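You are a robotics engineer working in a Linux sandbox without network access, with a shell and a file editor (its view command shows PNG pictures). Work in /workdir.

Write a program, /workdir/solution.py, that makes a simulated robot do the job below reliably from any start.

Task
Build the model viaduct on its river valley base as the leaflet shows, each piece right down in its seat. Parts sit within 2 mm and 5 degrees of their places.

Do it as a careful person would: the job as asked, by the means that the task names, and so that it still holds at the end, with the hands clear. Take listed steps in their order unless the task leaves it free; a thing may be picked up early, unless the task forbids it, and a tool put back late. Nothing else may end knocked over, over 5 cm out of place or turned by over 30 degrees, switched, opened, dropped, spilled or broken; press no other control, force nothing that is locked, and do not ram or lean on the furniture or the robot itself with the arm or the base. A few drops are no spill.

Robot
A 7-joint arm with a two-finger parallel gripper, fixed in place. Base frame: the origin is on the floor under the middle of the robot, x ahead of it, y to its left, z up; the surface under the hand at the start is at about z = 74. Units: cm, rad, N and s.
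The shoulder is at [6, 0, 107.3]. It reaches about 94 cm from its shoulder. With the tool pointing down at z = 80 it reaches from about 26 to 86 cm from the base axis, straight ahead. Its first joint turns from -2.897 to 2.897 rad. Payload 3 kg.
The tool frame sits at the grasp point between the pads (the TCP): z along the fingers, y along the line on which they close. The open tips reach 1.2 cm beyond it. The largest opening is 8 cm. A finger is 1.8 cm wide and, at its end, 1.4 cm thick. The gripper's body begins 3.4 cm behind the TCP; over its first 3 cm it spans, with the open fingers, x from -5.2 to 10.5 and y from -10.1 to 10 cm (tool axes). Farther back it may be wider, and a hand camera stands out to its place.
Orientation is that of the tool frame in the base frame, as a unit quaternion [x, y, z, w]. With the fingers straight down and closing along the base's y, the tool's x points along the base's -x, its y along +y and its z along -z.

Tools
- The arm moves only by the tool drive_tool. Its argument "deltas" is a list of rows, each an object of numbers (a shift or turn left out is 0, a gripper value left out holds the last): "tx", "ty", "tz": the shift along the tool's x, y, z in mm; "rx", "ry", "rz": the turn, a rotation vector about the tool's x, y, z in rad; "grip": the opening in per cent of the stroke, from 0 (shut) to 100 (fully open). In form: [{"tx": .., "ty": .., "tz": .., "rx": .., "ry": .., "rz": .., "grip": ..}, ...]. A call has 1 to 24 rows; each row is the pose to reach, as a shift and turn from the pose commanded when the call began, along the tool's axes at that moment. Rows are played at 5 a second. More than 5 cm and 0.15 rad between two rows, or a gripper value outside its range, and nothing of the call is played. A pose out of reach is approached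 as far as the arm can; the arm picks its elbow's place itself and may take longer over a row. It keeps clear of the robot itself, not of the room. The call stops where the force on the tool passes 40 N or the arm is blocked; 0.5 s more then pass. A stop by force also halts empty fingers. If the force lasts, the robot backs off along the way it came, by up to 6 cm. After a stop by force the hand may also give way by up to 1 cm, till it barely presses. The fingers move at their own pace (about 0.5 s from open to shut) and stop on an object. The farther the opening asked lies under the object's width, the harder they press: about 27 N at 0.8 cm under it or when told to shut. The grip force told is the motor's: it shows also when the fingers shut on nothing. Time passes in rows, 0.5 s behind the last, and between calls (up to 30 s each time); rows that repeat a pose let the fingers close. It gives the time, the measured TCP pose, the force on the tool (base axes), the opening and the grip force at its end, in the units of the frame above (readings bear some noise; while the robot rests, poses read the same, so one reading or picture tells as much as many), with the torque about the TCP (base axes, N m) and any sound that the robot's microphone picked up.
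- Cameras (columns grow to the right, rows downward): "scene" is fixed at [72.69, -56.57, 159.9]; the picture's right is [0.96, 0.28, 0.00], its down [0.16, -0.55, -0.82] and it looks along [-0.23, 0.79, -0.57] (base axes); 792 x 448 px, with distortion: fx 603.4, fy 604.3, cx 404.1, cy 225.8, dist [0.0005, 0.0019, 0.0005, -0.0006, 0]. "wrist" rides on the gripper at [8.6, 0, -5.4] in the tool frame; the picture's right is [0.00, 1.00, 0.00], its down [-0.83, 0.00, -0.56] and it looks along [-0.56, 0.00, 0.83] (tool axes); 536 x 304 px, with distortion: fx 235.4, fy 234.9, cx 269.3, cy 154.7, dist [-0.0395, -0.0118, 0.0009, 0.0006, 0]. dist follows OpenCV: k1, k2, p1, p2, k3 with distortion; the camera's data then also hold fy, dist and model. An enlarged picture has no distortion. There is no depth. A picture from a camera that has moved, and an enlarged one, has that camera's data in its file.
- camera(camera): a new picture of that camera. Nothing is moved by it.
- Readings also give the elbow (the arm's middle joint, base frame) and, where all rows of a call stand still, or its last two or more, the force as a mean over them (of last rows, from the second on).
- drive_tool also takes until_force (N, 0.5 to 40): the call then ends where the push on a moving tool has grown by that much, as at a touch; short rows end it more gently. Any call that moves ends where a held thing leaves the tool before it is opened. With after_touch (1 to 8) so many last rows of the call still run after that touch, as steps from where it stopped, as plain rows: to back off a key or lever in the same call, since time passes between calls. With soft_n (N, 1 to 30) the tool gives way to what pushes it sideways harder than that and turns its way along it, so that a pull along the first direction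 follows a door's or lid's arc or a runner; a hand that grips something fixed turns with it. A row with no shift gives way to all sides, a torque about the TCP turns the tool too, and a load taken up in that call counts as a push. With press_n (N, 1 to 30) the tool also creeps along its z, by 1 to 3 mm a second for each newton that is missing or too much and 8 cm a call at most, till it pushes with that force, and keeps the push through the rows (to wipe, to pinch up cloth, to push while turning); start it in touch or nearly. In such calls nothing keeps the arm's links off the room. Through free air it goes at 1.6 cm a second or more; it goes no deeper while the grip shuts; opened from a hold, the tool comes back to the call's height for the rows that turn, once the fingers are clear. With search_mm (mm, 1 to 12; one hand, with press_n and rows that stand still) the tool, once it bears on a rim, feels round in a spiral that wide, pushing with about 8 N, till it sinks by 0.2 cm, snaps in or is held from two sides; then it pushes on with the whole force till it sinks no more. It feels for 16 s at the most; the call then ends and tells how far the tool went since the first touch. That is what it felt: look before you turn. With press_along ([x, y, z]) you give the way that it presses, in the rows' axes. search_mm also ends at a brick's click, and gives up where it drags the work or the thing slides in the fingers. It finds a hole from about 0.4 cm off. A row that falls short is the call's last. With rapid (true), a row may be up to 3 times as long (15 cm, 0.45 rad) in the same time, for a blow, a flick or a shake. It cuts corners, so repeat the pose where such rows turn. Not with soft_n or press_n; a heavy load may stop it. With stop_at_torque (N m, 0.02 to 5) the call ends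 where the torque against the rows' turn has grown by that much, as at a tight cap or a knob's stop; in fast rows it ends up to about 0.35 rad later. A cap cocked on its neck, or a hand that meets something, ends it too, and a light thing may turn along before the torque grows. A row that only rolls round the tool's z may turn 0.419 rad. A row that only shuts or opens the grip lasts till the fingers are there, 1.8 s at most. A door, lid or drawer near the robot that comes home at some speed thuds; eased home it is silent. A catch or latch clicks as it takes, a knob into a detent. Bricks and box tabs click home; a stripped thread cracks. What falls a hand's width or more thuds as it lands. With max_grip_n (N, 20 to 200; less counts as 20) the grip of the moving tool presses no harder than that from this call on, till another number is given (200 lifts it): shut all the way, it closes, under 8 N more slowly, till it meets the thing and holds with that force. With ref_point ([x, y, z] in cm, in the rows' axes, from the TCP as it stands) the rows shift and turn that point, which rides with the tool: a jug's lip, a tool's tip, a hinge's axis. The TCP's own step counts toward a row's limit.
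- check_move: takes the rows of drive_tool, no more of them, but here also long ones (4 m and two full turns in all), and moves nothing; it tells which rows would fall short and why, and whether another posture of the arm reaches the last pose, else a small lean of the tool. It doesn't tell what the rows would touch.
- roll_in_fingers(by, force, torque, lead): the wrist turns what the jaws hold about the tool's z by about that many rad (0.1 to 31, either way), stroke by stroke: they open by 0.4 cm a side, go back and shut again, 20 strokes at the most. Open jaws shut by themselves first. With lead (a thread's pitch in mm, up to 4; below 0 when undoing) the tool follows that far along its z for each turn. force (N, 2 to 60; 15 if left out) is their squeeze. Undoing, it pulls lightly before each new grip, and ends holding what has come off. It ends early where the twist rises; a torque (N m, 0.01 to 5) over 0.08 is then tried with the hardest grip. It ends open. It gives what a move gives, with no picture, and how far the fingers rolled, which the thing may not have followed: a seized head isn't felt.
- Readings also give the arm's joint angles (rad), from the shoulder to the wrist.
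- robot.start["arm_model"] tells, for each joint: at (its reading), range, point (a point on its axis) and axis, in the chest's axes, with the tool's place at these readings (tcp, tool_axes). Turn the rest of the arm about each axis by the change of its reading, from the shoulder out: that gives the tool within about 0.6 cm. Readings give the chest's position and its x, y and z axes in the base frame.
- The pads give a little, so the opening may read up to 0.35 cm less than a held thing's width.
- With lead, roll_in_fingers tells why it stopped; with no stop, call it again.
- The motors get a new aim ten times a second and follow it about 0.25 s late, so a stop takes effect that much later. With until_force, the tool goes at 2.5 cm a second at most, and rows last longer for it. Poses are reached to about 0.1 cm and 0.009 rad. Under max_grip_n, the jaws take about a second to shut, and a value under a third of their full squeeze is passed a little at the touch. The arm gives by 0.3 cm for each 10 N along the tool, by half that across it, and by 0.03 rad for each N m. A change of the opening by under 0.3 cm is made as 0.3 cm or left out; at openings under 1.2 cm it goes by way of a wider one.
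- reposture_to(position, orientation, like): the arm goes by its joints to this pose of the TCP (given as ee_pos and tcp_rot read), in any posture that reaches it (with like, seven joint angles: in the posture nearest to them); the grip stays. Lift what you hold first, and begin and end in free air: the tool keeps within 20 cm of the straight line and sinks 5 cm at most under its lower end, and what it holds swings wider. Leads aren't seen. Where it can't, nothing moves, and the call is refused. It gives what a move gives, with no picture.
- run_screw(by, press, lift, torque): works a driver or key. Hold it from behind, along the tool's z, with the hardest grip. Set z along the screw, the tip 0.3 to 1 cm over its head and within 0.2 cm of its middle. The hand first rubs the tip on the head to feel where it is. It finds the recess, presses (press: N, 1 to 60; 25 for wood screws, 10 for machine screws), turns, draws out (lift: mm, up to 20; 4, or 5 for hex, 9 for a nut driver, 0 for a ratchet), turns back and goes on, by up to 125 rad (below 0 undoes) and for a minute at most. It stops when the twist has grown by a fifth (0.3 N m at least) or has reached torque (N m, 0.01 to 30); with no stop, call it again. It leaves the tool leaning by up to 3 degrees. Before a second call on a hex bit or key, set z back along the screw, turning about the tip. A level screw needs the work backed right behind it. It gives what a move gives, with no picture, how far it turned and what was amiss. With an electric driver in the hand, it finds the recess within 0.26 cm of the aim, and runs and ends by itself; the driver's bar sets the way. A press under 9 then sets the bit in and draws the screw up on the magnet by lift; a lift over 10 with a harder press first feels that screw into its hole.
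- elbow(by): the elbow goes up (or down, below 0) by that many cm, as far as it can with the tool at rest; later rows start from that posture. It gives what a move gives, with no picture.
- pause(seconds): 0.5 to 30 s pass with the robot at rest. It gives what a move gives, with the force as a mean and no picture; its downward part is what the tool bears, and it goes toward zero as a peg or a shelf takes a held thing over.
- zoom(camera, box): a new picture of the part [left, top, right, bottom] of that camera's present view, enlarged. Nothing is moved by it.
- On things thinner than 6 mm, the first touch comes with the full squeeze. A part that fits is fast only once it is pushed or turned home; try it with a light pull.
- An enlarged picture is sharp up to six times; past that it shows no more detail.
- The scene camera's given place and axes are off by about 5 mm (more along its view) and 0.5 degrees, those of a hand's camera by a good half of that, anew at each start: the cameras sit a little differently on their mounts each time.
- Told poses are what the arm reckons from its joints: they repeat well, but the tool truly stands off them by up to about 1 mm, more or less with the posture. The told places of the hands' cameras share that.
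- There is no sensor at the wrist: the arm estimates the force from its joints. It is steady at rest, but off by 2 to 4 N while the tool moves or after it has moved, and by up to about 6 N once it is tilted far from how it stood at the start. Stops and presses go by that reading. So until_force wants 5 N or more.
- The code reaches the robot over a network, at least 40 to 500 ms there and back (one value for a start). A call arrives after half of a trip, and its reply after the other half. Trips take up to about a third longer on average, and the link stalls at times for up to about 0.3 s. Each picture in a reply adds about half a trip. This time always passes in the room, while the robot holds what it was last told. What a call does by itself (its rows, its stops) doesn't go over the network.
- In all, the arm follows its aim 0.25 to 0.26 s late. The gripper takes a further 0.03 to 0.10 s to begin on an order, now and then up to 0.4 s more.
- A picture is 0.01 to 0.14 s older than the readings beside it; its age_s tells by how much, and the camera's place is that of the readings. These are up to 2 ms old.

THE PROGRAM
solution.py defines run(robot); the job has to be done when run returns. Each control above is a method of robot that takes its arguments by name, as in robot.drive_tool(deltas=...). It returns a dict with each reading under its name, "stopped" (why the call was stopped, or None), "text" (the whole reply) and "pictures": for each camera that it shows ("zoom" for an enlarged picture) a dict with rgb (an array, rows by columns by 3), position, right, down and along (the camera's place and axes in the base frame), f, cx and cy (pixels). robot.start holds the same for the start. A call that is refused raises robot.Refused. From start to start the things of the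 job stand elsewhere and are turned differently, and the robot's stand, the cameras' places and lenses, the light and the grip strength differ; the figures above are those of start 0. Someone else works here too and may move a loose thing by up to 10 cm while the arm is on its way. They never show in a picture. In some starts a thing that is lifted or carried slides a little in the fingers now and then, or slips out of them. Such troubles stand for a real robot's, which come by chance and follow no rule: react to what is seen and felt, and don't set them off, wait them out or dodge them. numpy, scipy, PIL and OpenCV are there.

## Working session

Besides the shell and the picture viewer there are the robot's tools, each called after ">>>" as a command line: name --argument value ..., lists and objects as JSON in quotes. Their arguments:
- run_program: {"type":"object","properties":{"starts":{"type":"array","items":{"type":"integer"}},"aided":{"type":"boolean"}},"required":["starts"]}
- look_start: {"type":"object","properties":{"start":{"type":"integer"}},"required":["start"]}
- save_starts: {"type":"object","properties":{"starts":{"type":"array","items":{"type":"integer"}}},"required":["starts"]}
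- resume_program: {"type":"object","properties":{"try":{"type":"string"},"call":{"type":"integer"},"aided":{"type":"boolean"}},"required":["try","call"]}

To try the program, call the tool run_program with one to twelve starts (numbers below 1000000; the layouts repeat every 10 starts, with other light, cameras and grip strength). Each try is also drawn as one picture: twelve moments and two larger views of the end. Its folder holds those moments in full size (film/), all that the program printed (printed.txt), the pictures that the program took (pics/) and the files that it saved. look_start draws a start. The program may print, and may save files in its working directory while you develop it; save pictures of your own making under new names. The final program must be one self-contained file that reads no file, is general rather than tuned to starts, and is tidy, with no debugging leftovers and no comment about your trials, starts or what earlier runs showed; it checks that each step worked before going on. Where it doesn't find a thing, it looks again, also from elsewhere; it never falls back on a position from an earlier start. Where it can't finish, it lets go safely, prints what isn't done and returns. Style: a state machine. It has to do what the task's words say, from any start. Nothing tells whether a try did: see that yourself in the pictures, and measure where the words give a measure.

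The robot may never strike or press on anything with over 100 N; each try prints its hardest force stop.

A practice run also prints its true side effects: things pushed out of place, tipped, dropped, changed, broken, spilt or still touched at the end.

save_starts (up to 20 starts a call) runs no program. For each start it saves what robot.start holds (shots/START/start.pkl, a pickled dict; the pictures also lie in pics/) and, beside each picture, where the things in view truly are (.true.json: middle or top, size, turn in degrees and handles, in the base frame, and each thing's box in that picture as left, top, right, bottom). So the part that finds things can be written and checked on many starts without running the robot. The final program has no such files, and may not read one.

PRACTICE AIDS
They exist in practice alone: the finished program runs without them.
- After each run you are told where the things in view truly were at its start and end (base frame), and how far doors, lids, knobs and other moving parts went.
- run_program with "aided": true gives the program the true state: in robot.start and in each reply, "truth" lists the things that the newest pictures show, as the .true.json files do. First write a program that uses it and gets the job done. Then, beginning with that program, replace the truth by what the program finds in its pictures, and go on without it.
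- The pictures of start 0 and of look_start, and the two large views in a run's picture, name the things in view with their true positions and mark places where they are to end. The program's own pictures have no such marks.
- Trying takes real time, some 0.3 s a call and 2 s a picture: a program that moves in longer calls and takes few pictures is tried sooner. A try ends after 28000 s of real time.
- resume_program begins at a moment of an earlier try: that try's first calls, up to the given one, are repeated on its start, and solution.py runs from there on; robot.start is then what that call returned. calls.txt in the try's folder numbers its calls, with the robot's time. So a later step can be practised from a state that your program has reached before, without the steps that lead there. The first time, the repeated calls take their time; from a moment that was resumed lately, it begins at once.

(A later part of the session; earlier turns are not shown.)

>>> run_program --starts '[70,71,72,73,74,75,76,77,78,79,88,89]'

```text
start 70: the program ran to its end; ended at 1451 s after 584 calls; force stops 0; side effects: via hut on the floor; picture: runs/039_start70/film.png
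truly, at the start (base frame, cm): river valley base middle [45.3, 58.7, 76.2], turned -52.0 degrees; pier footing middle [53.0, 22.7, 76.1], turned -39.0 degrees; viaduct pier middle [61.0, 29.5, 77.6], turned -39.0 degrees; viaduct abutment middle [66.6, 37.8, 81.9], turned -39.0 degrees; pier footing middle [57.8, 18.8, 76.1], turned -39.0 degrees; viaduct pier middle [67.2, 24.5, 77.6], turned -39.0 degrees; viaduct abutment middle [73.8, 32.0, 81.9], turned -39.0 degrees; viaduct arch middle [4.5, 73.5, 77.9], turned -59.0 degrees; viaduct arch middle [13.5, 78.8, 77.9], turned -59.0 degrees; viaduct arch middle [22.4, 84.1, 77.9], turned -59.0 degrees; ballasted track middle [29.0, 43.1, 75.2], turned -45.0 degrees; brick parapet middle [22.8, 56.7, 76.0], turned -45.0 degrees; brick parapet middle [32.7, 46.8, 76.0], turned -45.0 degrees; brick parapet middle [42.6, 36.9, 76.0], turned -45.0 degrees; brick parapet middle [25.3, 59.3, 76.0], turned -45.0 degrees; brick parapet middle [35.2, 49.4, 76.0], turned -45.0 degrees
truly, at the end (base frame, cm): river valley base middle [45.3, 58.7, 76.2], turned -52.0 degrees; pier footing middle [43.5, 64.1, 76.9], turned -51.0 degrees; viaduct pier middle [43.5, 64.1, 80.6], turned -52.0 degrees; viaduct abutment middle [36.1, 73.5, 84.9], turned 129.0 degrees; pier footing middle [50.2, 55.7, 76.9], turned -52.0 degrees; viaduct pier middle [50.2, 55.7, 80.6], turned -52.0 degrees; viaduct abutment middle [57.6, 46.3, 84.9], turned -52.0 degrees; viaduct arch middle [40.1, 68.4, 86.4], turned -52.0 degrees; viaduct arch middle [53.6, 51.4, 86.4], turned -52.0 degrees; viaduct arch middle [46.9, 59.9, 86.4], turned -52.0 degrees; ballasted track middle [46.8, 59.9, 90.3], turned -52.0 degrees; brick parapet middle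 [42.0, 69.8, 90.5], turned -52.0 degrees; brick parapet middle [48.7, 61.3, 90.5], turned -52.0 degrees; brick parapet middle [51.8, 50.0, 90.5], turned -52.0 degrees; brick parapet middle [55.4, 52.8, 90.5], turned -51.0 degrees; brick parapet middle [38.4, 66.9, 90.5], turned -52.0 degrees
Trouble: no hut can be taken.
Trouble: no hut can be taken.
Trouble: no hut can be taken.
Not done: 1 x hut
built 16 calls 584 clock 1451 real 2825 7:the arch slipped out; 8:the arch slipped out; 16:the hut slipped out; 16:no hut can be taken; 16:no hut can be taken; 16:no hut can be taken

start 71: the program ran to its end; ended at 789 s after 390 calls; force stops 0; side effects: none; picture: runs/039_start71/film.png
truly, at the start (base frame, cm): river valley base middle [44.2, 58.6, 76.2], turned -50.0 degrees; pier footing middle [51.0, 24.0, 76.1], turned -44.0 degrees; viaduct pier middle [59.6, 30.0, 77.6], turned -44.0 degrees; viaduct abutment middle [66.0, 37.8, 81.9], turned -44.0 degrees; pier footing middle [55.5, 19.7, 76.1], turned -44.0 degrees; viaduct pier middle [65.4, 24.5, 77.6], turned -44.0 degrees; viaduct abutment middle [72.6, 31.4, 81.9], turned -44.0 degrees; viaduct arch middle [5.2, 72.2, 77.9], turned -54.0 degrees; viaduct arch middle [13.6, 78.4, 77.9], turned -54.0 degrees; viaduct arch middle [22.0, 84.6, 77.9], turned -54.0 degrees; ballasted track middle [29.5, 41.9, 75.2], turned -45.0 degrees; brick parapet middle [23.2, 55.5, 76.0], turned -45.0 degrees; brick parapet middle [33.1, 45.6, 76.0], turned -45.0 degrees; brick parapet middle [43.0, 35.7, 76.0], turned -45.0 degrees; brick parapet middle [25.8, 58.0, 76.0], turned -45.0 degrees; brick parapet middle [35.7, 48.1, 76.0], turned -45.0 degrees
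truly, at the end (base frame, cm): river valley base middle [44.2, 58.6, 76.2], turned -50.0 degrees; pier footing middle [42.3, 64.0, 76.9], turned -50.0 degrees; viaduct pier middle [42.2, 64.0, 80.6], turned -50.0 degrees; viaduct abutment middle [34.6, 73.1, 84.9], turned 130.0 degrees; pier footing middle [49.2, 55.7, 76.9], turned -50.0 degrees; viaduct pier middle [49.2, 55.7, 80.6], turned -50.0 degrees; viaduct abutment middle [56.8, 46.6, 84.9], turned -50.0 degrees; viaduct arch middle [38.8, 68.1, 86.4], turned -50.0 degrees; viaduct arch middle [52.7, 51.6, 86.4], turned -50.0 degrees; viaduct arch middle [45.7, 59.9, 86.4], turned -50.0 degrees; ballasted track middle [45.7, 59.9, 90.3], turned -50.0 degrees; brick parapet middle [40.5, 69.6, 90.5], turned -50.0 degrees; brick parapet middle [47.5, 61.3, 90.5], turned -50.0 degrees; brick parapet middle [50.9, 50.1, 90.5], turned 130.0 degrees; brick parapet middle [54.5, 53.0, 90.5], turned -50.0 degrees; brick parapet middle [37.0, 66.7, 90.5], turned -50.0 degrees
The viaduct is built.
built 17 calls 390 clock 789 real 1294 16:the hut is not where it was

start 72: the program ran to its end; ended at 666 s after 390 calls; force stops 0; side effects: none; picture: runs/039_start72/film.png
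truly, at the start (base frame, cm): river valley base middle [44.6, 60.1, 76.2], turned -41.0 degrees; pier footing middle [50.1, 22.7, 76.1], turned -42.0 degrees; viaduct pier middle [58.5, 28.9, 77.6], turned -42.0 degrees; viaduct abutment middle [64.6, 36.9, 81.9], turned -42.0 degrees; pier footing middle [54.7, 18.5, 76.1], turned -42.0 degrees; viaduct pier middle [64.4, 23.5, 77.6], turned -42.0 degrees; viaduct abutment middle [71.4, 30.7, 81.9], turned -42.0 degrees; viaduct arch middle [6.4, 68.5, 77.9], turned -40.0 degrees; viaduct arch middle [13.1, 76.4, 77.9], turned -40.0 degrees; viaduct arch middle [19.9, 84.4, 77.9], turned -40.0 degrees; ballasted track middle [29.4, 42.0, 75.2], turned -39.0 degrees; brick parapet middle [21.7, 54.9, 76.0], turned -39.0 degrees; brick parapet middle [32.6, 46.1, 76.0], turned -39.0 degrees; brick parapet middle [43.5, 37.3, 76.0], turned -39.0 degrees; brick parapet middle [24.0, 57.7, 76.0], turned -39.0 degrees; brick parapet middle [34.9, 48.9, 76.0], turned -39.0 degrees
truly, at the end (base frame, cm): river valley base middle [44.6, 60.1, 76.2], turned -41.0 degrees; pier footing middle [41.8, 65.1, 76.9], turned -41.0 degrees; viaduct pier middle [41.8, 65.1, 80.6], turned -41.0 degrees; viaduct abutment middle [32.9, 73.0, 84.9], turned 139.0 degrees; pier footing middle [50.0, 58.1, 76.9], turned -41.0 degrees; viaduct pier middle [50.0, 58.0, 80.6], turned -41.0 degrees; viaduct abutment middle [59.0, 50.2, 84.9], turned -41.0 degrees; viaduct arch middle [37.8, 68.7, 86.4], turned -41.0 degrees; viaduct arch middle [54.1, 54.4, 86.4], turned 139.0 degrees; viaduct arch middle [45.9, 61.6, 86.4], turned -41.0 degrees; ballasted track middle [45.9, 61.5, 90.3], turned -41.0 degrees; brick parapet middle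 [39.3, 70.4, 90.5], turned -41.0 degrees; brick parapet middle [47.5, 63.3, 90.5], turned -41.0 degrees; brick parapet middle [52.6, 52.7, 90.5], turned -41.0 degrees; brick parapet middle [55.6, 56.2, 90.5], turned 139.0 degrees; brick parapet middle [36.3, 67.0, 90.5], turned -41.0 degrees
The viaduct is built.
built 17 calls 390 clock 666 real 1250 9:the track does not go down into its seat

start 73: the program ran to its end; ended at 622 s after 383 calls; force stops 0; side effects: none; picture: runs/039_start73/film.png
truly, at the start (base frame, cm): river valley base middle [44.4, 58.6, 76.2], turned -47.0 degrees; pier footing middle [52.0, 26.1, 76.1], turned -48.0 degrees; viaduct pier middle [61.0, 31.5, 77.6], turned -48.0 degrees; viaduct abutment middle [67.9, 38.7, 81.9], turned -48.0 degrees; pier footing middle [56.1, 21.5, 76.1], turned -48.0 degrees; viaduct pier middle [66.3, 25.5, 77.6], turned -48.0 degrees; viaduct abutment middle [74.1, 31.9, 81.9], turned -48.0 degrees; viaduct arch middle [4.7, 70.9, 77.9], turned -48.0 degrees; viaduct arch middle [12.4, 77.9, 77.9], turned -48.0 degrees; viaduct arch middle [20.1, 84.9, 77.9], turned -48.0 degrees; ballasted track middle [29.3, 43.7, 75.2], turned -46.0 degrees; brick parapet middle [23.4, 57.5, 76.0], turned -46.0 degrees; brick parapet middle [33.1, 47.3, 76.0], turned -46.0 degrees; brick parapet middle [42.8, 37.2, 76.0], turned -46.0 degrees; brick parapet middle [26.1, 59.9, 76.0], turned -46.0 degrees; brick parapet middle [35.7, 49.8, 76.0], turned -46.0 degrees
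truly, at the end (base frame, cm): river valley base middle [44.4, 58.6, 76.2], turned -47.0 degrees; pier footing middle [42.3, 63.9, 76.9], turned -47.0 degrees; viaduct pier middle [42.3, 63.9, 80.6], turned -47.0 degrees; viaduct abutment middle [34.2, 72.7, 84.9], turned 133.0 degrees; pier footing middle [49.6, 56.0, 76.9], turned -47.0 degrees; viaduct pier middle [49.6, 56.0, 80.6], turned -47.0 degrees; viaduct abutment middle [57.7, 47.2, 84.9], turned -47.0 degrees; viaduct arch middle [38.7, 67.9, 86.4], turned -47.0 degrees; viaduct arch middle [53.3, 52.0, 86.4], turned -47.0 degrees; viaduct arch middle [45.9, 60.0, 86.4], turned -47.0 degrees; ballasted track middle [45.9, 59.9, 90.3], turned -47.0 degrees; brick parapet middle [40.4, 69.5, 90.5], turned -47.0 degrees; brick parapet middle [47.6, 61.5, 90.5], turned -47.0 degrees; brick parapet middle [51.6, 50.4, 90.5], turned -47.0 degrees; brick parapet middle [55.0, 53.6, 90.5], turned -47.0 degrees; brick parapet middle [37.0, 66.3, 90.5], turned -47.0 degrees
The viaduct is built.
built 17 calls 383 clock 622 real 1184

start 74: the program ran to its end; ended at 679 s after 371 calls; force stops 0; side effects: none; picture: runs/039_start74/film.png
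truly, at the start (base frame, cm): river valley base middle [45.0, 59.3, 76.2], turned -50.0 degrees; pier footing middle [52.2, 21.7, 76.1], turned -36.0 degrees; viaduct pier middle [59.9, 28.9, 77.6], turned -36.0 degrees; viaduct abutment middle [65.2, 37.4, 81.9], turned -36.0 degrees; pier footing middle [57.3, 18.1, 76.1], turned -36.0 degrees; viaduct pier middle [66.4, 24.2, 77.6], turned -36.0 degrees; viaduct abutment middle [72.6, 32.0, 81.9], turned -36.0 degrees; viaduct arch middle [0.8, 75.9, 77.9], turned -63.0 degrees; viaduct arch middle [10.1, 80.6, 77.9], turned -63.0 degrees; viaduct arch middle [19.3, 85.4, 77.9], turned -63.0 degrees; ballasted track middle [28.1, 43.9, 75.2], turned -49.0 degrees; brick parapet middle [22.8, 57.8, 76.0], turned -49.0 degrees; brick parapet middle [32.0, 47.3, 76.0], turned -49.0 degrees; brick parapet middle [41.2, 36.7, 76.0], turned -49.0 degrees; brick parapet middle [25.5, 60.2, 76.0], turned -49.0 degrees; brick parapet middle [34.7, 49.6, 76.0], turned -49.0 degrees
truly, at the end (base frame, cm): river valley base middle [45.0, 59.4, 76.2], turned -50.0 degrees; pier footing middle [43.1, 64.8, 76.9], turned -50.0 degrees; viaduct pier middle [43.1, 64.8, 80.6], turned -50.0 degrees; viaduct abutment middle [35.5, 73.9, 84.9], turned 130.0 degrees; pier footing middle [50.0, 56.5, 76.9], turned -50.0 degrees; viaduct pier middle [50.1, 56.5, 80.6], turned -50.0 degrees; viaduct abutment middle [57.7, 47.4, 84.9], turned -50.0 degrees; viaduct arch middle [39.6, 68.9, 86.4], turned -50.0 degrees; viaduct arch middle [53.5, 52.3, 86.4], turned -50.0 degrees; viaduct arch middle [46.6, 60.7, 86.4], turned -50.0 degrees; ballasted track middle [46.6, 60.6, 90.3], turned -50.0 degrees; brick parapet middle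 [41.4, 70.4, 90.5], turned -50.0 degrees; brick parapet middle [48.4, 62.1, 90.5], turned -50.0 degrees; brick parapet middle [51.8, 50.9, 90.5], turned -50.0 degrees; brick parapet middle [55.3, 53.8, 90.5], turned -50.0 degrees; brick parapet middle [37.9, 67.5, 90.5], turned -50.0 degrees
The viaduct is built.
built 17 calls 371 clock 678 real 1198

start 75: the program ran to its end; ended at 785 s after 406 calls; force stops 0; side effects: none; picture: runs/039_start75/film.png
truly, at the start (base frame, cm): river valley base middle [45.1, 57.9, 76.2], turned -40.0 degrees; pier footing middle [51.9, 25.2, 76.1], turned -46.0 degrees; viaduct pier middle [60.7, 31.0, 77.6], turned -46.0 degrees; viaduct abutment middle [67.3, 38.5, 81.9], turned -46.0 degrees; pier footing middle [56.2, 20.8, 76.1], turned -46.0 degrees; viaduct pier middle [66.2, 25.3, 77.6], turned -46.0 degrees; viaduct abutment middle [73.7, 32.0, 81.9], turned -46.0 degrees; viaduct arch middle [7.0, 73.6, 77.9], turned -54.0 degrees; viaduct arch middle [15.3, 79.7, 77.9], turned -54.0 degrees; viaduct arch middle [23.7, 85.9, 77.9], turned -54.0 degrees; ballasted track middle [28.0, 43.3, 75.2], turned -46.0 degrees; brick parapet middle [21.9, 57.0, 76.0], turned -46.0 degrees; brick parapet middle [31.7, 47.0, 76.0], turned -46.0 degrees; brick parapet middle [41.5, 37.0, 76.0], turned -46.0 degrees; brick parapet middle [24.5, 59.5, 76.0], turned -46.0 degrees; brick parapet middle [34.3, 49.5, 76.0], turned -46.0 degrees
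truly, at the end (base frame, cm): river valley base middle [45.1, 57.9, 76.2], turned -40.0 degrees; pier footing middle [42.2, 62.9, 76.9], turned -40.0 degrees; viaduct pier middle [42.2, 62.9, 80.6], turned -40.0 degrees; viaduct abutment middle [33.1, 70.5, 84.9], turned 140.0 degrees; pier footing middle [50.5, 56.0, 76.9], turned -40.0 degrees; viaduct pier middle [50.5, 56.0, 80.6], turned -40.0 degrees; viaduct abutment middle [59.7, 48.4, 84.9], turned -40.0 degrees; viaduct arch middle [38.1, 66.3, 86.4], turned -40.0 degrees; viaduct arch middle [46.4, 59.4, 86.4], turned -40.0 degrees; viaduct arch middle [54.7, 52.5, 86.4], turned 140.0 degrees; ballasted track middle [46.4, 59.4, 90.3], turned -40.0 degrees; brick parapet middle [39.5, 68.1, 90.5], turned -40.0 degrees; brick parapet middle [47.9, 61.2, 90.5], turned -39.0 degrees; brick parapet middle [44.9, 57.6, 90.5], turned -40.0 degrees; brick parapet middle [56.1, 54.3, 90.5], turned 141.0 degrees; brick parapet middle [36.6, 64.5, 90.5], turned -40.0 degrees
The viaduct is built.
built 17 calls 406 clock 785 real 1332 16:the hut is not where it was

start 76: the program ran to its end; ended at 798 s after 386 calls; force stops 0; side effects: none; picture: runs/039_start76/film.png
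truly, at the start (base frame, cm): river valley base middle [44.6, 59.4, 76.2], turned -41.0 degrees; pier footing middle [49.9, 24.9, 76.1], turned -47.0 degrees; viaduct pier middle [58.8, 30.4, 77.6], turned -47.0 degrees; viaduct abutment middle [65.6, 37.8, 81.9], turned -47.0 degrees; pier footing middle [54.1, 20.3, 76.1], turned -47.0 degrees; viaduct pier middle [64.3, 24.5, 77.6], turned -47.0 degrees; viaduct abutment middle [71.9, 31.1, 81.9], turned -47.0 degrees; viaduct arch middle [6.7, 72.3, 77.9], turned -50.0 degrees; viaduct arch middle [14.6, 79.0, 77.9], turned -50.0 degrees; viaduct arch middle [22.6, 85.8, 77.9], turned -50.0 degrees; ballasted track middle [29.0, 43.1, 75.2], turned -45.0 degrees; brick parapet middle [22.8, 56.7, 76.0], turned -45.0 degrees; brick parapet middle [32.7, 46.8, 76.0], turned -45.0 degrees; brick parapet middle [42.6, 36.9, 76.0], turned -45.0 degrees; brick parapet middle [25.3, 59.3, 76.0], turned -45.0 degrees; brick parapet middle [35.2, 49.4, 76.0], turned -45.0 degrees
truly, at the end (base frame, cm): river valley base middle [44.6, 59.5, 76.2], turned -41.0 degrees; pier footing middle [41.8, 64.5, 76.9], turned -41.0 degrees; viaduct pier middle [41.9, 64.5, 80.6], turned -41.0 degrees; viaduct abutment middle [32.9, 72.4, 84.9], turned 139.0 degrees; pier footing middle [50.0, 57.4, 76.9], turned -41.0 degrees; viaduct pier middle [50.0, 57.4, 80.6], turned -41.0 degrees; viaduct abutment middle [58.9, 49.5, 84.9], turned -41.0 degrees; viaduct arch middle [37.8, 68.1, 86.4], turned -41.0 degrees; viaduct arch middle [45.9, 61.0, 86.4], turned -41.0 degrees; viaduct arch middle [54.1, 53.8, 86.4], turned 139.0 degrees; ballasted track middle [45.9, 61.0, 90.3], turned -41.0 degrees; brick parapet middle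 [39.4, 69.8, 90.5], turned -41.0 degrees; brick parapet middle [47.4, 62.7, 90.5], turned -41.0 degrees; brick parapet middle [52.6, 52.1, 90.5], turned 139.0 degrees; brick parapet middle [55.6, 55.6, 90.5], turned 139.0 degrees; brick parapet middle [36.3, 66.4, 90.5], turned -41.0 degrees
The viaduct is built.
built 17 calls 386 clock 798 real 1320 1:the pier footing is not where it was

start 77: the program ran to its end; ended at 652 s after 384 calls; force stops 0; side effects: none; picture: runs/039_start77/film.png
truly, at the start (base frame, cm): river valley base middle [45.9, 58.3, 76.2], turned -40.0 degrees; pier footing middle [52.1, 25.2, 76.1], turned -45.0 degrees; viaduct pier middle [60.8, 31.1, 77.6], turned -45.0 degrees; viaduct abutment middle [67.3, 38.7, 81.9], turned -45.0 degrees; pier footing middle [56.5, 20.9, 76.1], turned -45.0 degrees; viaduct pier middle [66.5, 25.5, 77.6], turned -45.0 degrees; viaduct abutment middle [73.8, 32.2, 81.9], turned -45.0 degrees; viaduct arch middle [7.5, 69.0, 77.9], turned -47.0 degrees; viaduct arch middle [15.1, 76.1, 77.9], turned -47.0 degrees; viaduct arch middle [22.7, 83.2, 77.9], turned -47.0 degrees; ballasted track middle [29.9, 41.8, 75.2], turned -44.0 degrees; brick parapet middle [23.4, 55.2, 76.0], turned -44.0 degrees; brick parapet middle [33.5, 45.5, 76.0], turned -44.0 degrees; brick parapet middle [43.6, 35.8, 76.0], turned -44.0 degrees; brick parapet middle [25.9, 57.8, 76.0], turned -44.0 degrees; brick parapet middle [36.0, 48.1, 76.0], turned -44.0 degrees
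truly, at the end (base frame, cm): river valley base middle [45.9, 58.3, 76.2], turned -40.0 degrees; pier footing middle [43.0, 63.3, 76.9], turned -40.0 degrees; viaduct pier middle [43.0, 63.3, 80.6], turned -40.0 degrees; viaduct abutment middle [33.8, 70.9, 84.9], turned 140.0 degrees; pier footing middle [51.3, 56.4, 76.9], turned -40.0 degrees; viaduct pier middle [51.3, 56.4, 80.6], turned -40.0 degrees; viaduct abutment middle [60.5, 48.8, 84.9], turned -40.0 degrees; viaduct arch middle [38.8, 66.7, 86.4], turned -39.0 degrees; viaduct arch middle [55.5, 52.9, 86.4], turned 141.0 degrees; viaduct arch middle [47.2, 59.8, 86.4], turned -40.0 degrees; ballasted track middle [47.2, 59.8, 90.3], turned -40.0 degrees; brick parapet middle [40.3, 68.5, 90.5], turned -39.0 degrees; brick parapet middle [48.6, 61.6, 90.5], turned -40.0 degrees; brick parapet middle [54.1, 51.1, 90.5], turned -40.0 degrees; brick parapet middle [57.0, 54.7, 90.5], turned 141.0 degrees; brick parapet middle [37.4, 65.0, 90.5], turned -39.0 degrees
The viaduct is built.
built 17 calls 384 clock 652 real 1203

start 78: the program ran to its end; ended at 651 s after 377 calls; force stops 0; side effects: none; picture: runs/039_start78/film.png
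truly, at the start (base frame, cm): river valley base middle [44.8, 58.1, 76.2], turned -43.0 degrees; pier footing middle [51.8, 24.3, 76.1], turned -44.0 degrees; viaduct pier middle [60.3, 30.4, 77.6], turned -44.0 degrees; viaduct abutment middle [66.7, 38.1, 81.9], turned -44.0 degrees; pier footing middle [56.3, 20.0, 76.1], turned -44.0 degrees; viaduct pier middle [66.1, 24.8, 77.6], turned -44.0 degrees; viaduct abutment middle [73.3, 31.8, 81.9], turned -44.0 degrees; viaduct arch middle [4.8, 70.7, 77.9], turned -50.0 degrees; viaduct arch middle [12.8, 77.4, 77.9], turned -50.0 degrees; viaduct arch middle [20.8, 84.1, 77.9], turned -50.0 degrees; ballasted track middle [28.9, 44.8, 75.2], turned -45.0 degrees; brick parapet middle [22.6, 58.3, 76.0], turned -45.0 degrees; brick parapet middle [32.6, 48.5, 76.0], turned -45.0 degrees; brick parapet middle [42.6, 38.6, 76.0], turned -45.0 degrees; brick parapet middle [25.1, 60.8, 76.0], turned -45.0 degrees; brick parapet middle [35.1, 51.0, 76.0], turned -45.0 degrees
truly, at the end (base frame, cm): river valley base middle [44.8, 58.1, 76.2], turned -43.0 degrees; pier footing middle [42.2, 63.3, 76.9], turned -43.0 degrees; viaduct pier middle [42.2, 63.3, 80.6], turned -43.0 degrees; viaduct abutment middle [33.5, 71.4, 84.9], turned 137.0 degrees; pier footing middle [50.2, 55.9, 76.9], turned -43.0 degrees; viaduct pier middle [50.2, 56.0, 80.6], turned -43.0 degrees; viaduct abutment middle [58.9, 47.9, 84.9], turned -43.0 degrees; viaduct arch middle [38.3, 67.0, 86.4], turned -42.0 degrees; viaduct arch middle [54.1, 52.3, 86.4], turned -43.0 degrees; viaduct arch middle [46.2, 59.7, 86.4], turned -43.0 degrees; ballasted track middle [46.2, 59.6, 90.3], turned -43.0 degrees; brick parapet middle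 [55.7, 54.0, 90.5], turned -43.0 degrees; brick parapet middle [39.8, 68.7, 90.5], turned -42.0 degrees; brick parapet middle [44.7, 58.0, 90.5], turned -43.0 degrees; brick parapet middle [47.8, 61.4, 90.5], turned -43.0 degrees; brick parapet middle [36.7, 65.3, 90.5], turned -42.0 degrees
The viaduct is built.
built 17 calls 377 clock 651 real 1235

start 79: the program ran to its end; ended at 609 s after 366 calls; force stops 0; side effects: none; picture: runs/039_start79/film.png
truly, at the start (base frame, cm): river valley base middle [42.9, 57.8, 76.2], turned -44.0 degrees; pier footing middle [52.4, 25.2, 76.1], turned -43.0 degrees; viaduct pier middle [60.8, 31.4, 77.6], turned -43.0 degrees; viaduct abutment middle [67.0, 39.3, 81.9], turned -43.0 degrees; pier footing middle [56.9, 21.0, 76.1], turned -43.0 degrees; viaduct pier middle [66.7, 26.0, 77.6], turned -43.0 degrees; viaduct abutment middle [73.8, 33.1, 81.9], turned -43.0 degrees; viaduct arch middle [6.6, 71.8, 77.9], turned -53.0 degrees; viaduct arch middle [14.9, 78.1, 77.9], turned -53.0 degrees; viaduct arch middle [23.1, 84.4, 77.9], turned -53.0 degrees; ballasted track middle [29.0, 43.1, 75.2], turned -45.0 degrees; brick parapet middle [22.8, 56.7, 76.0], turned -45.0 degrees; brick parapet middle [32.7, 46.8, 76.0], turned -45.0 degrees; brick parapet middle [42.6, 36.9, 76.0], turned -45.0 degrees; brick parapet middle [25.3, 59.3, 76.0], turned -45.0 degrees; brick parapet middle [35.2, 49.4, 76.0], turned -45.0 degrees
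truly, at the end (base frame, cm): river valley base middle [42.9, 57.8, 76.2], turned -44.0 degrees; pier footing middle [40.4, 63.0, 76.9], turned -44.0 degrees; viaduct pier middle [40.4, 63.1, 80.6], turned -44.0 degrees; viaduct abutment middle [31.8, 71.3, 84.9], turned 136.0 degrees; pier footing middle [48.2, 55.5, 76.9], turned -44.0 degrees; viaduct pier middle [48.2, 55.5, 80.6], turned -44.0 degrees; viaduct abutment middle [56.8, 47.3, 84.9], turned -44.0 degrees; viaduct arch middle [36.5, 66.8, 86.4], turned -44.0 degrees; viaduct arch middle [44.3, 59.3, 86.4], turned -44.0 degrees; viaduct arch middle [52.1, 51.8, 86.4], turned -44.0 degrees; ballasted track middle [44.3, 59.2, 90.3], turned -44.0 degrees; brick parapet middle [53.7, 53.4, 90.5], turned -44.0 degrees; brick parapet middle [38.2, 68.5, 90.5], turned -44.0 degrees; brick parapet middle [42.7, 57.6, 90.5], turned -44.0 degrees; brick parapet middle [45.9, 60.9, 90.5], turned -44.0 degrees; brick parapet middle [34.9, 65.1, 90.5], turned -44.0 degrees
The viaduct is built.
built 17 calls 366 clock 609 real 1128

start 88: the program ran to its end; ended at 718 s after 373 calls; force stops 0; side effects: none; picture: runs/039_start88/film.png
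truly, at the start (base frame, cm): river valley base middle [44.8, 58.1, 76.2], turned -43.0 degrees; pier footing middle [51.8, 24.3, 76.1], turned -44.0 degrees; viaduct pier middle [60.3, 30.4, 77.6], turned -44.0 degrees; viaduct abutment middle [66.7, 38.1, 81.9], turned -44.0 degrees; pier footing middle [56.3, 20.0, 76.1], turned -44.0 degrees; viaduct pier middle [66.1, 24.8, 77.6], turned -44.0 degrees; viaduct abutment middle [73.3, 31.8, 81.9], turned -44.0 degrees; viaduct arch middle [4.8, 70.7, 77.9], turned -50.0 degrees; viaduct arch middle [12.8, 77.4, 77.9], turned -50.0 degrees; viaduct arch middle [20.8, 84.1, 77.9], turned -50.0 degrees; ballasted track middle [28.9, 44.8, 75.2], turned -45.0 degrees; brick parapet middle [22.6, 58.3, 76.0], turned -45.0 degrees; brick parapet middle [32.6, 48.5, 76.0], turned -45.0 degrees; brick parapet middle [42.6, 38.6, 76.0], turned -45.0 degrees; brick parapet middle [25.1, 60.8, 76.0], turned -45.0 degrees; brick parapet middle [35.1, 51.0, 76.0], turned -45.0 degrees
truly, at the end (base frame, cm): river valley base middle [44.8, 58.1, 76.2], turned -43.0 degrees; pier footing middle [42.2, 63.3, 76.9], turned -43.0 degrees; viaduct pier middle [42.2, 63.3, 80.6], turned -43.0 degrees; viaduct abutment middle [33.5, 71.3, 84.9], turned 137.0 degrees; pier footing middle [50.1, 55.9, 76.9], turned -43.0 degrees; viaduct pier middle [50.2, 55.9, 80.6], turned -43.0 degrees; viaduct abutment middle [58.9, 47.8, 84.9], turned -43.0 degrees; viaduct arch middle [38.3, 66.9, 86.4], turned -43.0 degrees; viaduct arch middle [54.1, 52.2, 86.4], turned -43.0 degrees; viaduct arch middle [46.2, 59.6, 86.4], turned -43.0 degrees; ballasted track middle [46.2, 59.5, 90.3], turned -43.0 degrees; brick parapet middle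 [55.7, 53.9, 90.5], turned -43.0 degrees; brick parapet middle [39.8, 68.6, 90.5], turned -43.0 degrees; brick parapet middle [52.6, 50.5, 90.5], turned -43.0 degrees; brick parapet middle [47.8, 61.2, 90.5], turned -43.0 degrees; brick parapet middle [36.7, 65.2, 90.5], turned -43.0 degrees
The viaduct is built.
built 17 calls 373 clock 718 real 1236

start 89: the program ran to its end; ended at 859 s after 403 calls; force stops 0; side effects: none; picture: runs/039_start89/film.png
truly, at the start (base frame, cm): river valley base middle [42.9, 57.8, 76.2], turned -44.0 degrees; pier footing middle [52.4, 25.2, 76.1], turned -43.0 degrees; viaduct pier middle [60.8, 31.4, 77.6], turned -43.0 degrees; viaduct abutment middle [67.0, 39.3, 81.9], turned -43.0 degrees; pier footing middle [56.9, 21.0, 76.1], turned -43.0 degrees; viaduct pier middle [66.7, 26.0, 77.6], turned -43.0 degrees; viaduct abutment middle [73.8, 33.1, 81.9], turned -43.0 degrees; viaduct arch middle [6.6, 71.8, 77.9], turned -53.0 degrees; viaduct arch middle [14.9, 78.1, 77.9], turned -53.0 degrees; viaduct arch middle [23.1, 84.4, 77.9], turned -53.0 degrees; ballasted track middle [29.0, 43.1, 75.2], turned -45.0 degrees; brick parapet middle [22.8, 56.7, 76.0], turned -45.0 degrees; brick parapet middle [32.7, 46.8, 76.0], turned -45.0 degrees; brick parapet middle [42.6, 36.9, 76.0], turned -45.0 degrees; brick parapet middle [25.3, 59.3, 76.0], turned -45.0 degrees; brick parapet middle [35.2, 49.4, 76.0], turned -45.0 degrees
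truly, at the end (base frame, cm): river valley base middle [42.9, 57.8, 76.2], turned -44.0 degrees; pier footing middle [40.4, 63.0, 76.9], turned -44.0 degrees; viaduct pier middle [40.4, 63.0, 80.6], turned -44.0 degrees; viaduct abutment middle [31.9, 71.3, 84.9], turned 136.0 degrees; pier footing middle [48.2, 55.5, 76.9], turned -44.0 degrees; viaduct pier middle [48.2, 55.5, 80.6], turned -44.0 degrees; viaduct abutment middle [56.8, 47.3, 84.9], turned -44.0 degrees; viaduct arch middle [36.6, 66.8, 86.4], turned -44.0 degrees; viaduct arch middle [44.4, 59.3, 86.4], turned -44.0 degrees; viaduct arch middle [52.1, 51.8, 86.4], turned -44.0 degrees; ballasted track middle [44.3, 59.3, 90.3], turned -44.0 degrees; brick parapet middle [53.7, 53.4, 90.5], turned -44.0 degrees; brick parapet middle [38.2, 68.4, 90.5], turned -44.0 degrees; brick parapet middle [42.8, 57.7, 90.5], turned -44.0 degrees; brick parapet middle [46.0, 60.9, 90.5], turned -44.0 degrees; brick parapet middle [35.0, 65.1, 90.5], turned -44.0 degrees
The viaduct is built.
built 17 calls 403 clock 859 real 1395 1:the pier footing slipped out; 1:the pier footing slipped out
```

```bash
cd /workdir; python3 dev/q.py 039_start70 16 60; grep -c . runs/039_start70/log.txt
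```

```text
SELECT b16 
LOOK_AT_DOOR b16 
   #411 n=23  -> [62.82 14.73 81.94] yaw-129.5 lean11.3 F[1.1 -0.4 -0.1] gap2.43/0  
   L345 hut q=0.76 d=[-0.05 0.03 -0] r=[-0.1 0.0 0.7]
SELECT b16 
APPROACH b16 hut step 16 at [62.86 14.75 74.57] lean 20 open [5.6 5.6]
   #414 n=4  -> [62.85 14.72 81.10] yaw-128.8 lean20.1 F[1.0 -0.9 1.2] gap5.63/0  
   L346 hut q=0.79 d=[-0.02 -0.01 -0.02] r=[0.1 0.0 -0.1]
GRASP b16 
   #416 n=10 uf8 -> [62.84 14.75 76.96] yaw-128.6 lean20.1 F[1.0 0.5 1.4] gap5.63/0  
   #417 n=2  -> [62.83 14.76 76.97] yaw-128.6 lean20.3 F[2.1 -1.7 0.1] gap3.76/31  
   L347 hut q=0.63 d=[-0.03 -0.05 -0.01] r=[-0.6 -0.3 0.2] (+1, best 0.65)
CARRY b16 
   #419 n=3  -> [62.82 14.72 78.46] yaw-128.6 lean20.3 F[1.6 -1.8 0.5] gap3.76/31  
   #420 n=24  -> [60.87 18.03 89.72] yaw-129.6 lean20.3 F[1.8 0.7 0.3] gap0/22 STOP row 7: the held thing left the tool; the commanded 
!! SETBACK the hut slipped out
SEEK b16 
   #421 n=3  -> [60.86 18.04 94.98] yaw-129.5 lean20.3 F[0.9 0.9 -0.5] gap0/22  
   #422 n=2  -> [60.86 18.05 95.01] yaw-129.5 lean20.4 F[2.2 -0.2 0.2] gap7.96/0  
   #423 n=8  -> [58.14 9.04 96.01] yaw-106.7 lean0.1 F[1.9 0.0 -1.6] gap7.96/0  
   #425 n=20  -> [52.53 22.27 95.99] yaw153.2 lean0.3 F[3.2 -0.7 0.3] gap7.96/0  
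   #427 n=24  -> [58.51 24.22 95.96] yaw-79.0 lean0.3 F[2.1 -1.5 1.9] gap7.96/0  
   #428 n=24  -> [64.99 26.33 96.01] yaw59.1 lean0.3 F[0.7 -0.6 0.9] gap7.96/0  
   #429 n=2  -> [65.09 26.41 96.06] yaw63.0 lean0.3 F[0.7 -2.3 0.2] gap7.96/0  
   L349 hut q=0 d=[0 0 0] r=[0.0 0.0 0.0] (+3, best 0.00)
   S353
   search hut spots=5140 views=3: 
SELECT b16 
SEEK b16 
   #431 n=1  -> [65.08 26.35 97.97] yaw63.1 lean0.2 F[1.0 -2.5 0.1] gap7.96/0  
   #432 n=2  -> [65.05 26.35 98.00] yaw63.1 lean0.1 F[1.7 -1.1 1.3] gap7.96/0  
   #433 n=9  -> [70.90 23.36 99.03] yaw28.1 lean0.2 F[1.1 -0.7 -0.2] gap7.96/0  
   #435 n=24  -> [65.27 25.97 98.96] yaw-99.9 lean0.1 F[1.4 0.4 0.8] gap7.96/0  
   #436 n=24  -> [58.85 28.85 99.00] yaw115.3 lean0.1 F[2.8 -2.9 -0.7] gap7.96/0  
   #437 n=4  -> [58.28 29.08 99.03] yaw103.2 lean0.2 F[2.0 -0.4 1.3] gap7.96/0  
   #439 n=19  -> [50.08 14.47 99.01] yaw-161.6 lean0.2 F[2.4 -0.5 0.3] gap7.96/0  
   #441 n=17  -> [63.48 6.98 99.05] yaw-77.0 lean0.3 F[0.7 0.2 -0.6] gap7.96/0  
   L354 hut q=0 d=[0 0 0] r=[0.0 0.0 0.0] (+3, best 0.00)
   S358
   search hut spots=12449 views=4: 
SELECT b16 
SEEK b16 
   #443 n=1  -> [63.47 6.98 99.05] yaw-77.0 lean0.3 F[0.7 0.2 -0.6] gap7.96/0  
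   #444 n=2  -> [63.47 6.98 99.05] yaw-77.0 lean0.3 F[0.7 0.2 -0.6] gap7.96/0  
   #445 n=7  -> [61.73 15.41 98.97] yaw-100.0 lean0.3 F[1.8 -0.4 -0.1] gap7.96/0  
   #447 n=20  -> [53.15 30.57 98.95] yaw159.9 lean0.3 F[2.7 0.5 1.6] gap7.96/0  
   #449 n=24  -> [60.09 33.76 99.02] yaw-72.5 lean0.4 F[-0.2 -1.1 1.6] gap7.96/0  
   #450 n=24  -> [67.63 37.17 98.98] yaw65.7 lean0.3 F[1.7 -0.8 -1.0] gap7.96/0  
   #451 n=2  -> [67.81 37.28 98.98] yaw69.6 lean0.4 F[3.0 -1.0 0.7] gap7.96/0  
   L359 hut q=0 d=[0 0 0] r=[0.0 0.0 0.0] (+3, best 0.00)
   S363
   search hut spots=12449 views=3: 
SELECT b16 
SEEK b16 
   #453 n=2  -> [67.79 37.33 102.97] yaw69.5 lean0.4 F[1.3 -1.4 -0.8] gap7.96/0  
   #454 n=2  -> [67.81 37.32 102.97] yaw69.5 lean0.2 F[1.7 -1.5 -0.8] gap7.96/0  
   #455 n=21  -> [56.74 49.29 104.00] yaw-38.8 lean0.2 F[1.7 -1.4 1.8] gap7.96/0  
   #457 n=17  -> [37.00 46.27 103.95] yaw-123.6 lean0.2 F[1.9 -0.7 1.9] gap7.96/0  
   #459 n=19  -> [33.66 67.86 103.91] yaw141.0 lean0.3 F[1.9 -1.3 1.0] gap7.96/0  
   #461 n=24  -> [39.49 66.49 104.00] yaw-91.0 lean0.3 F[1.7 -0.1 0.0] gap7.96/0  
1333
```

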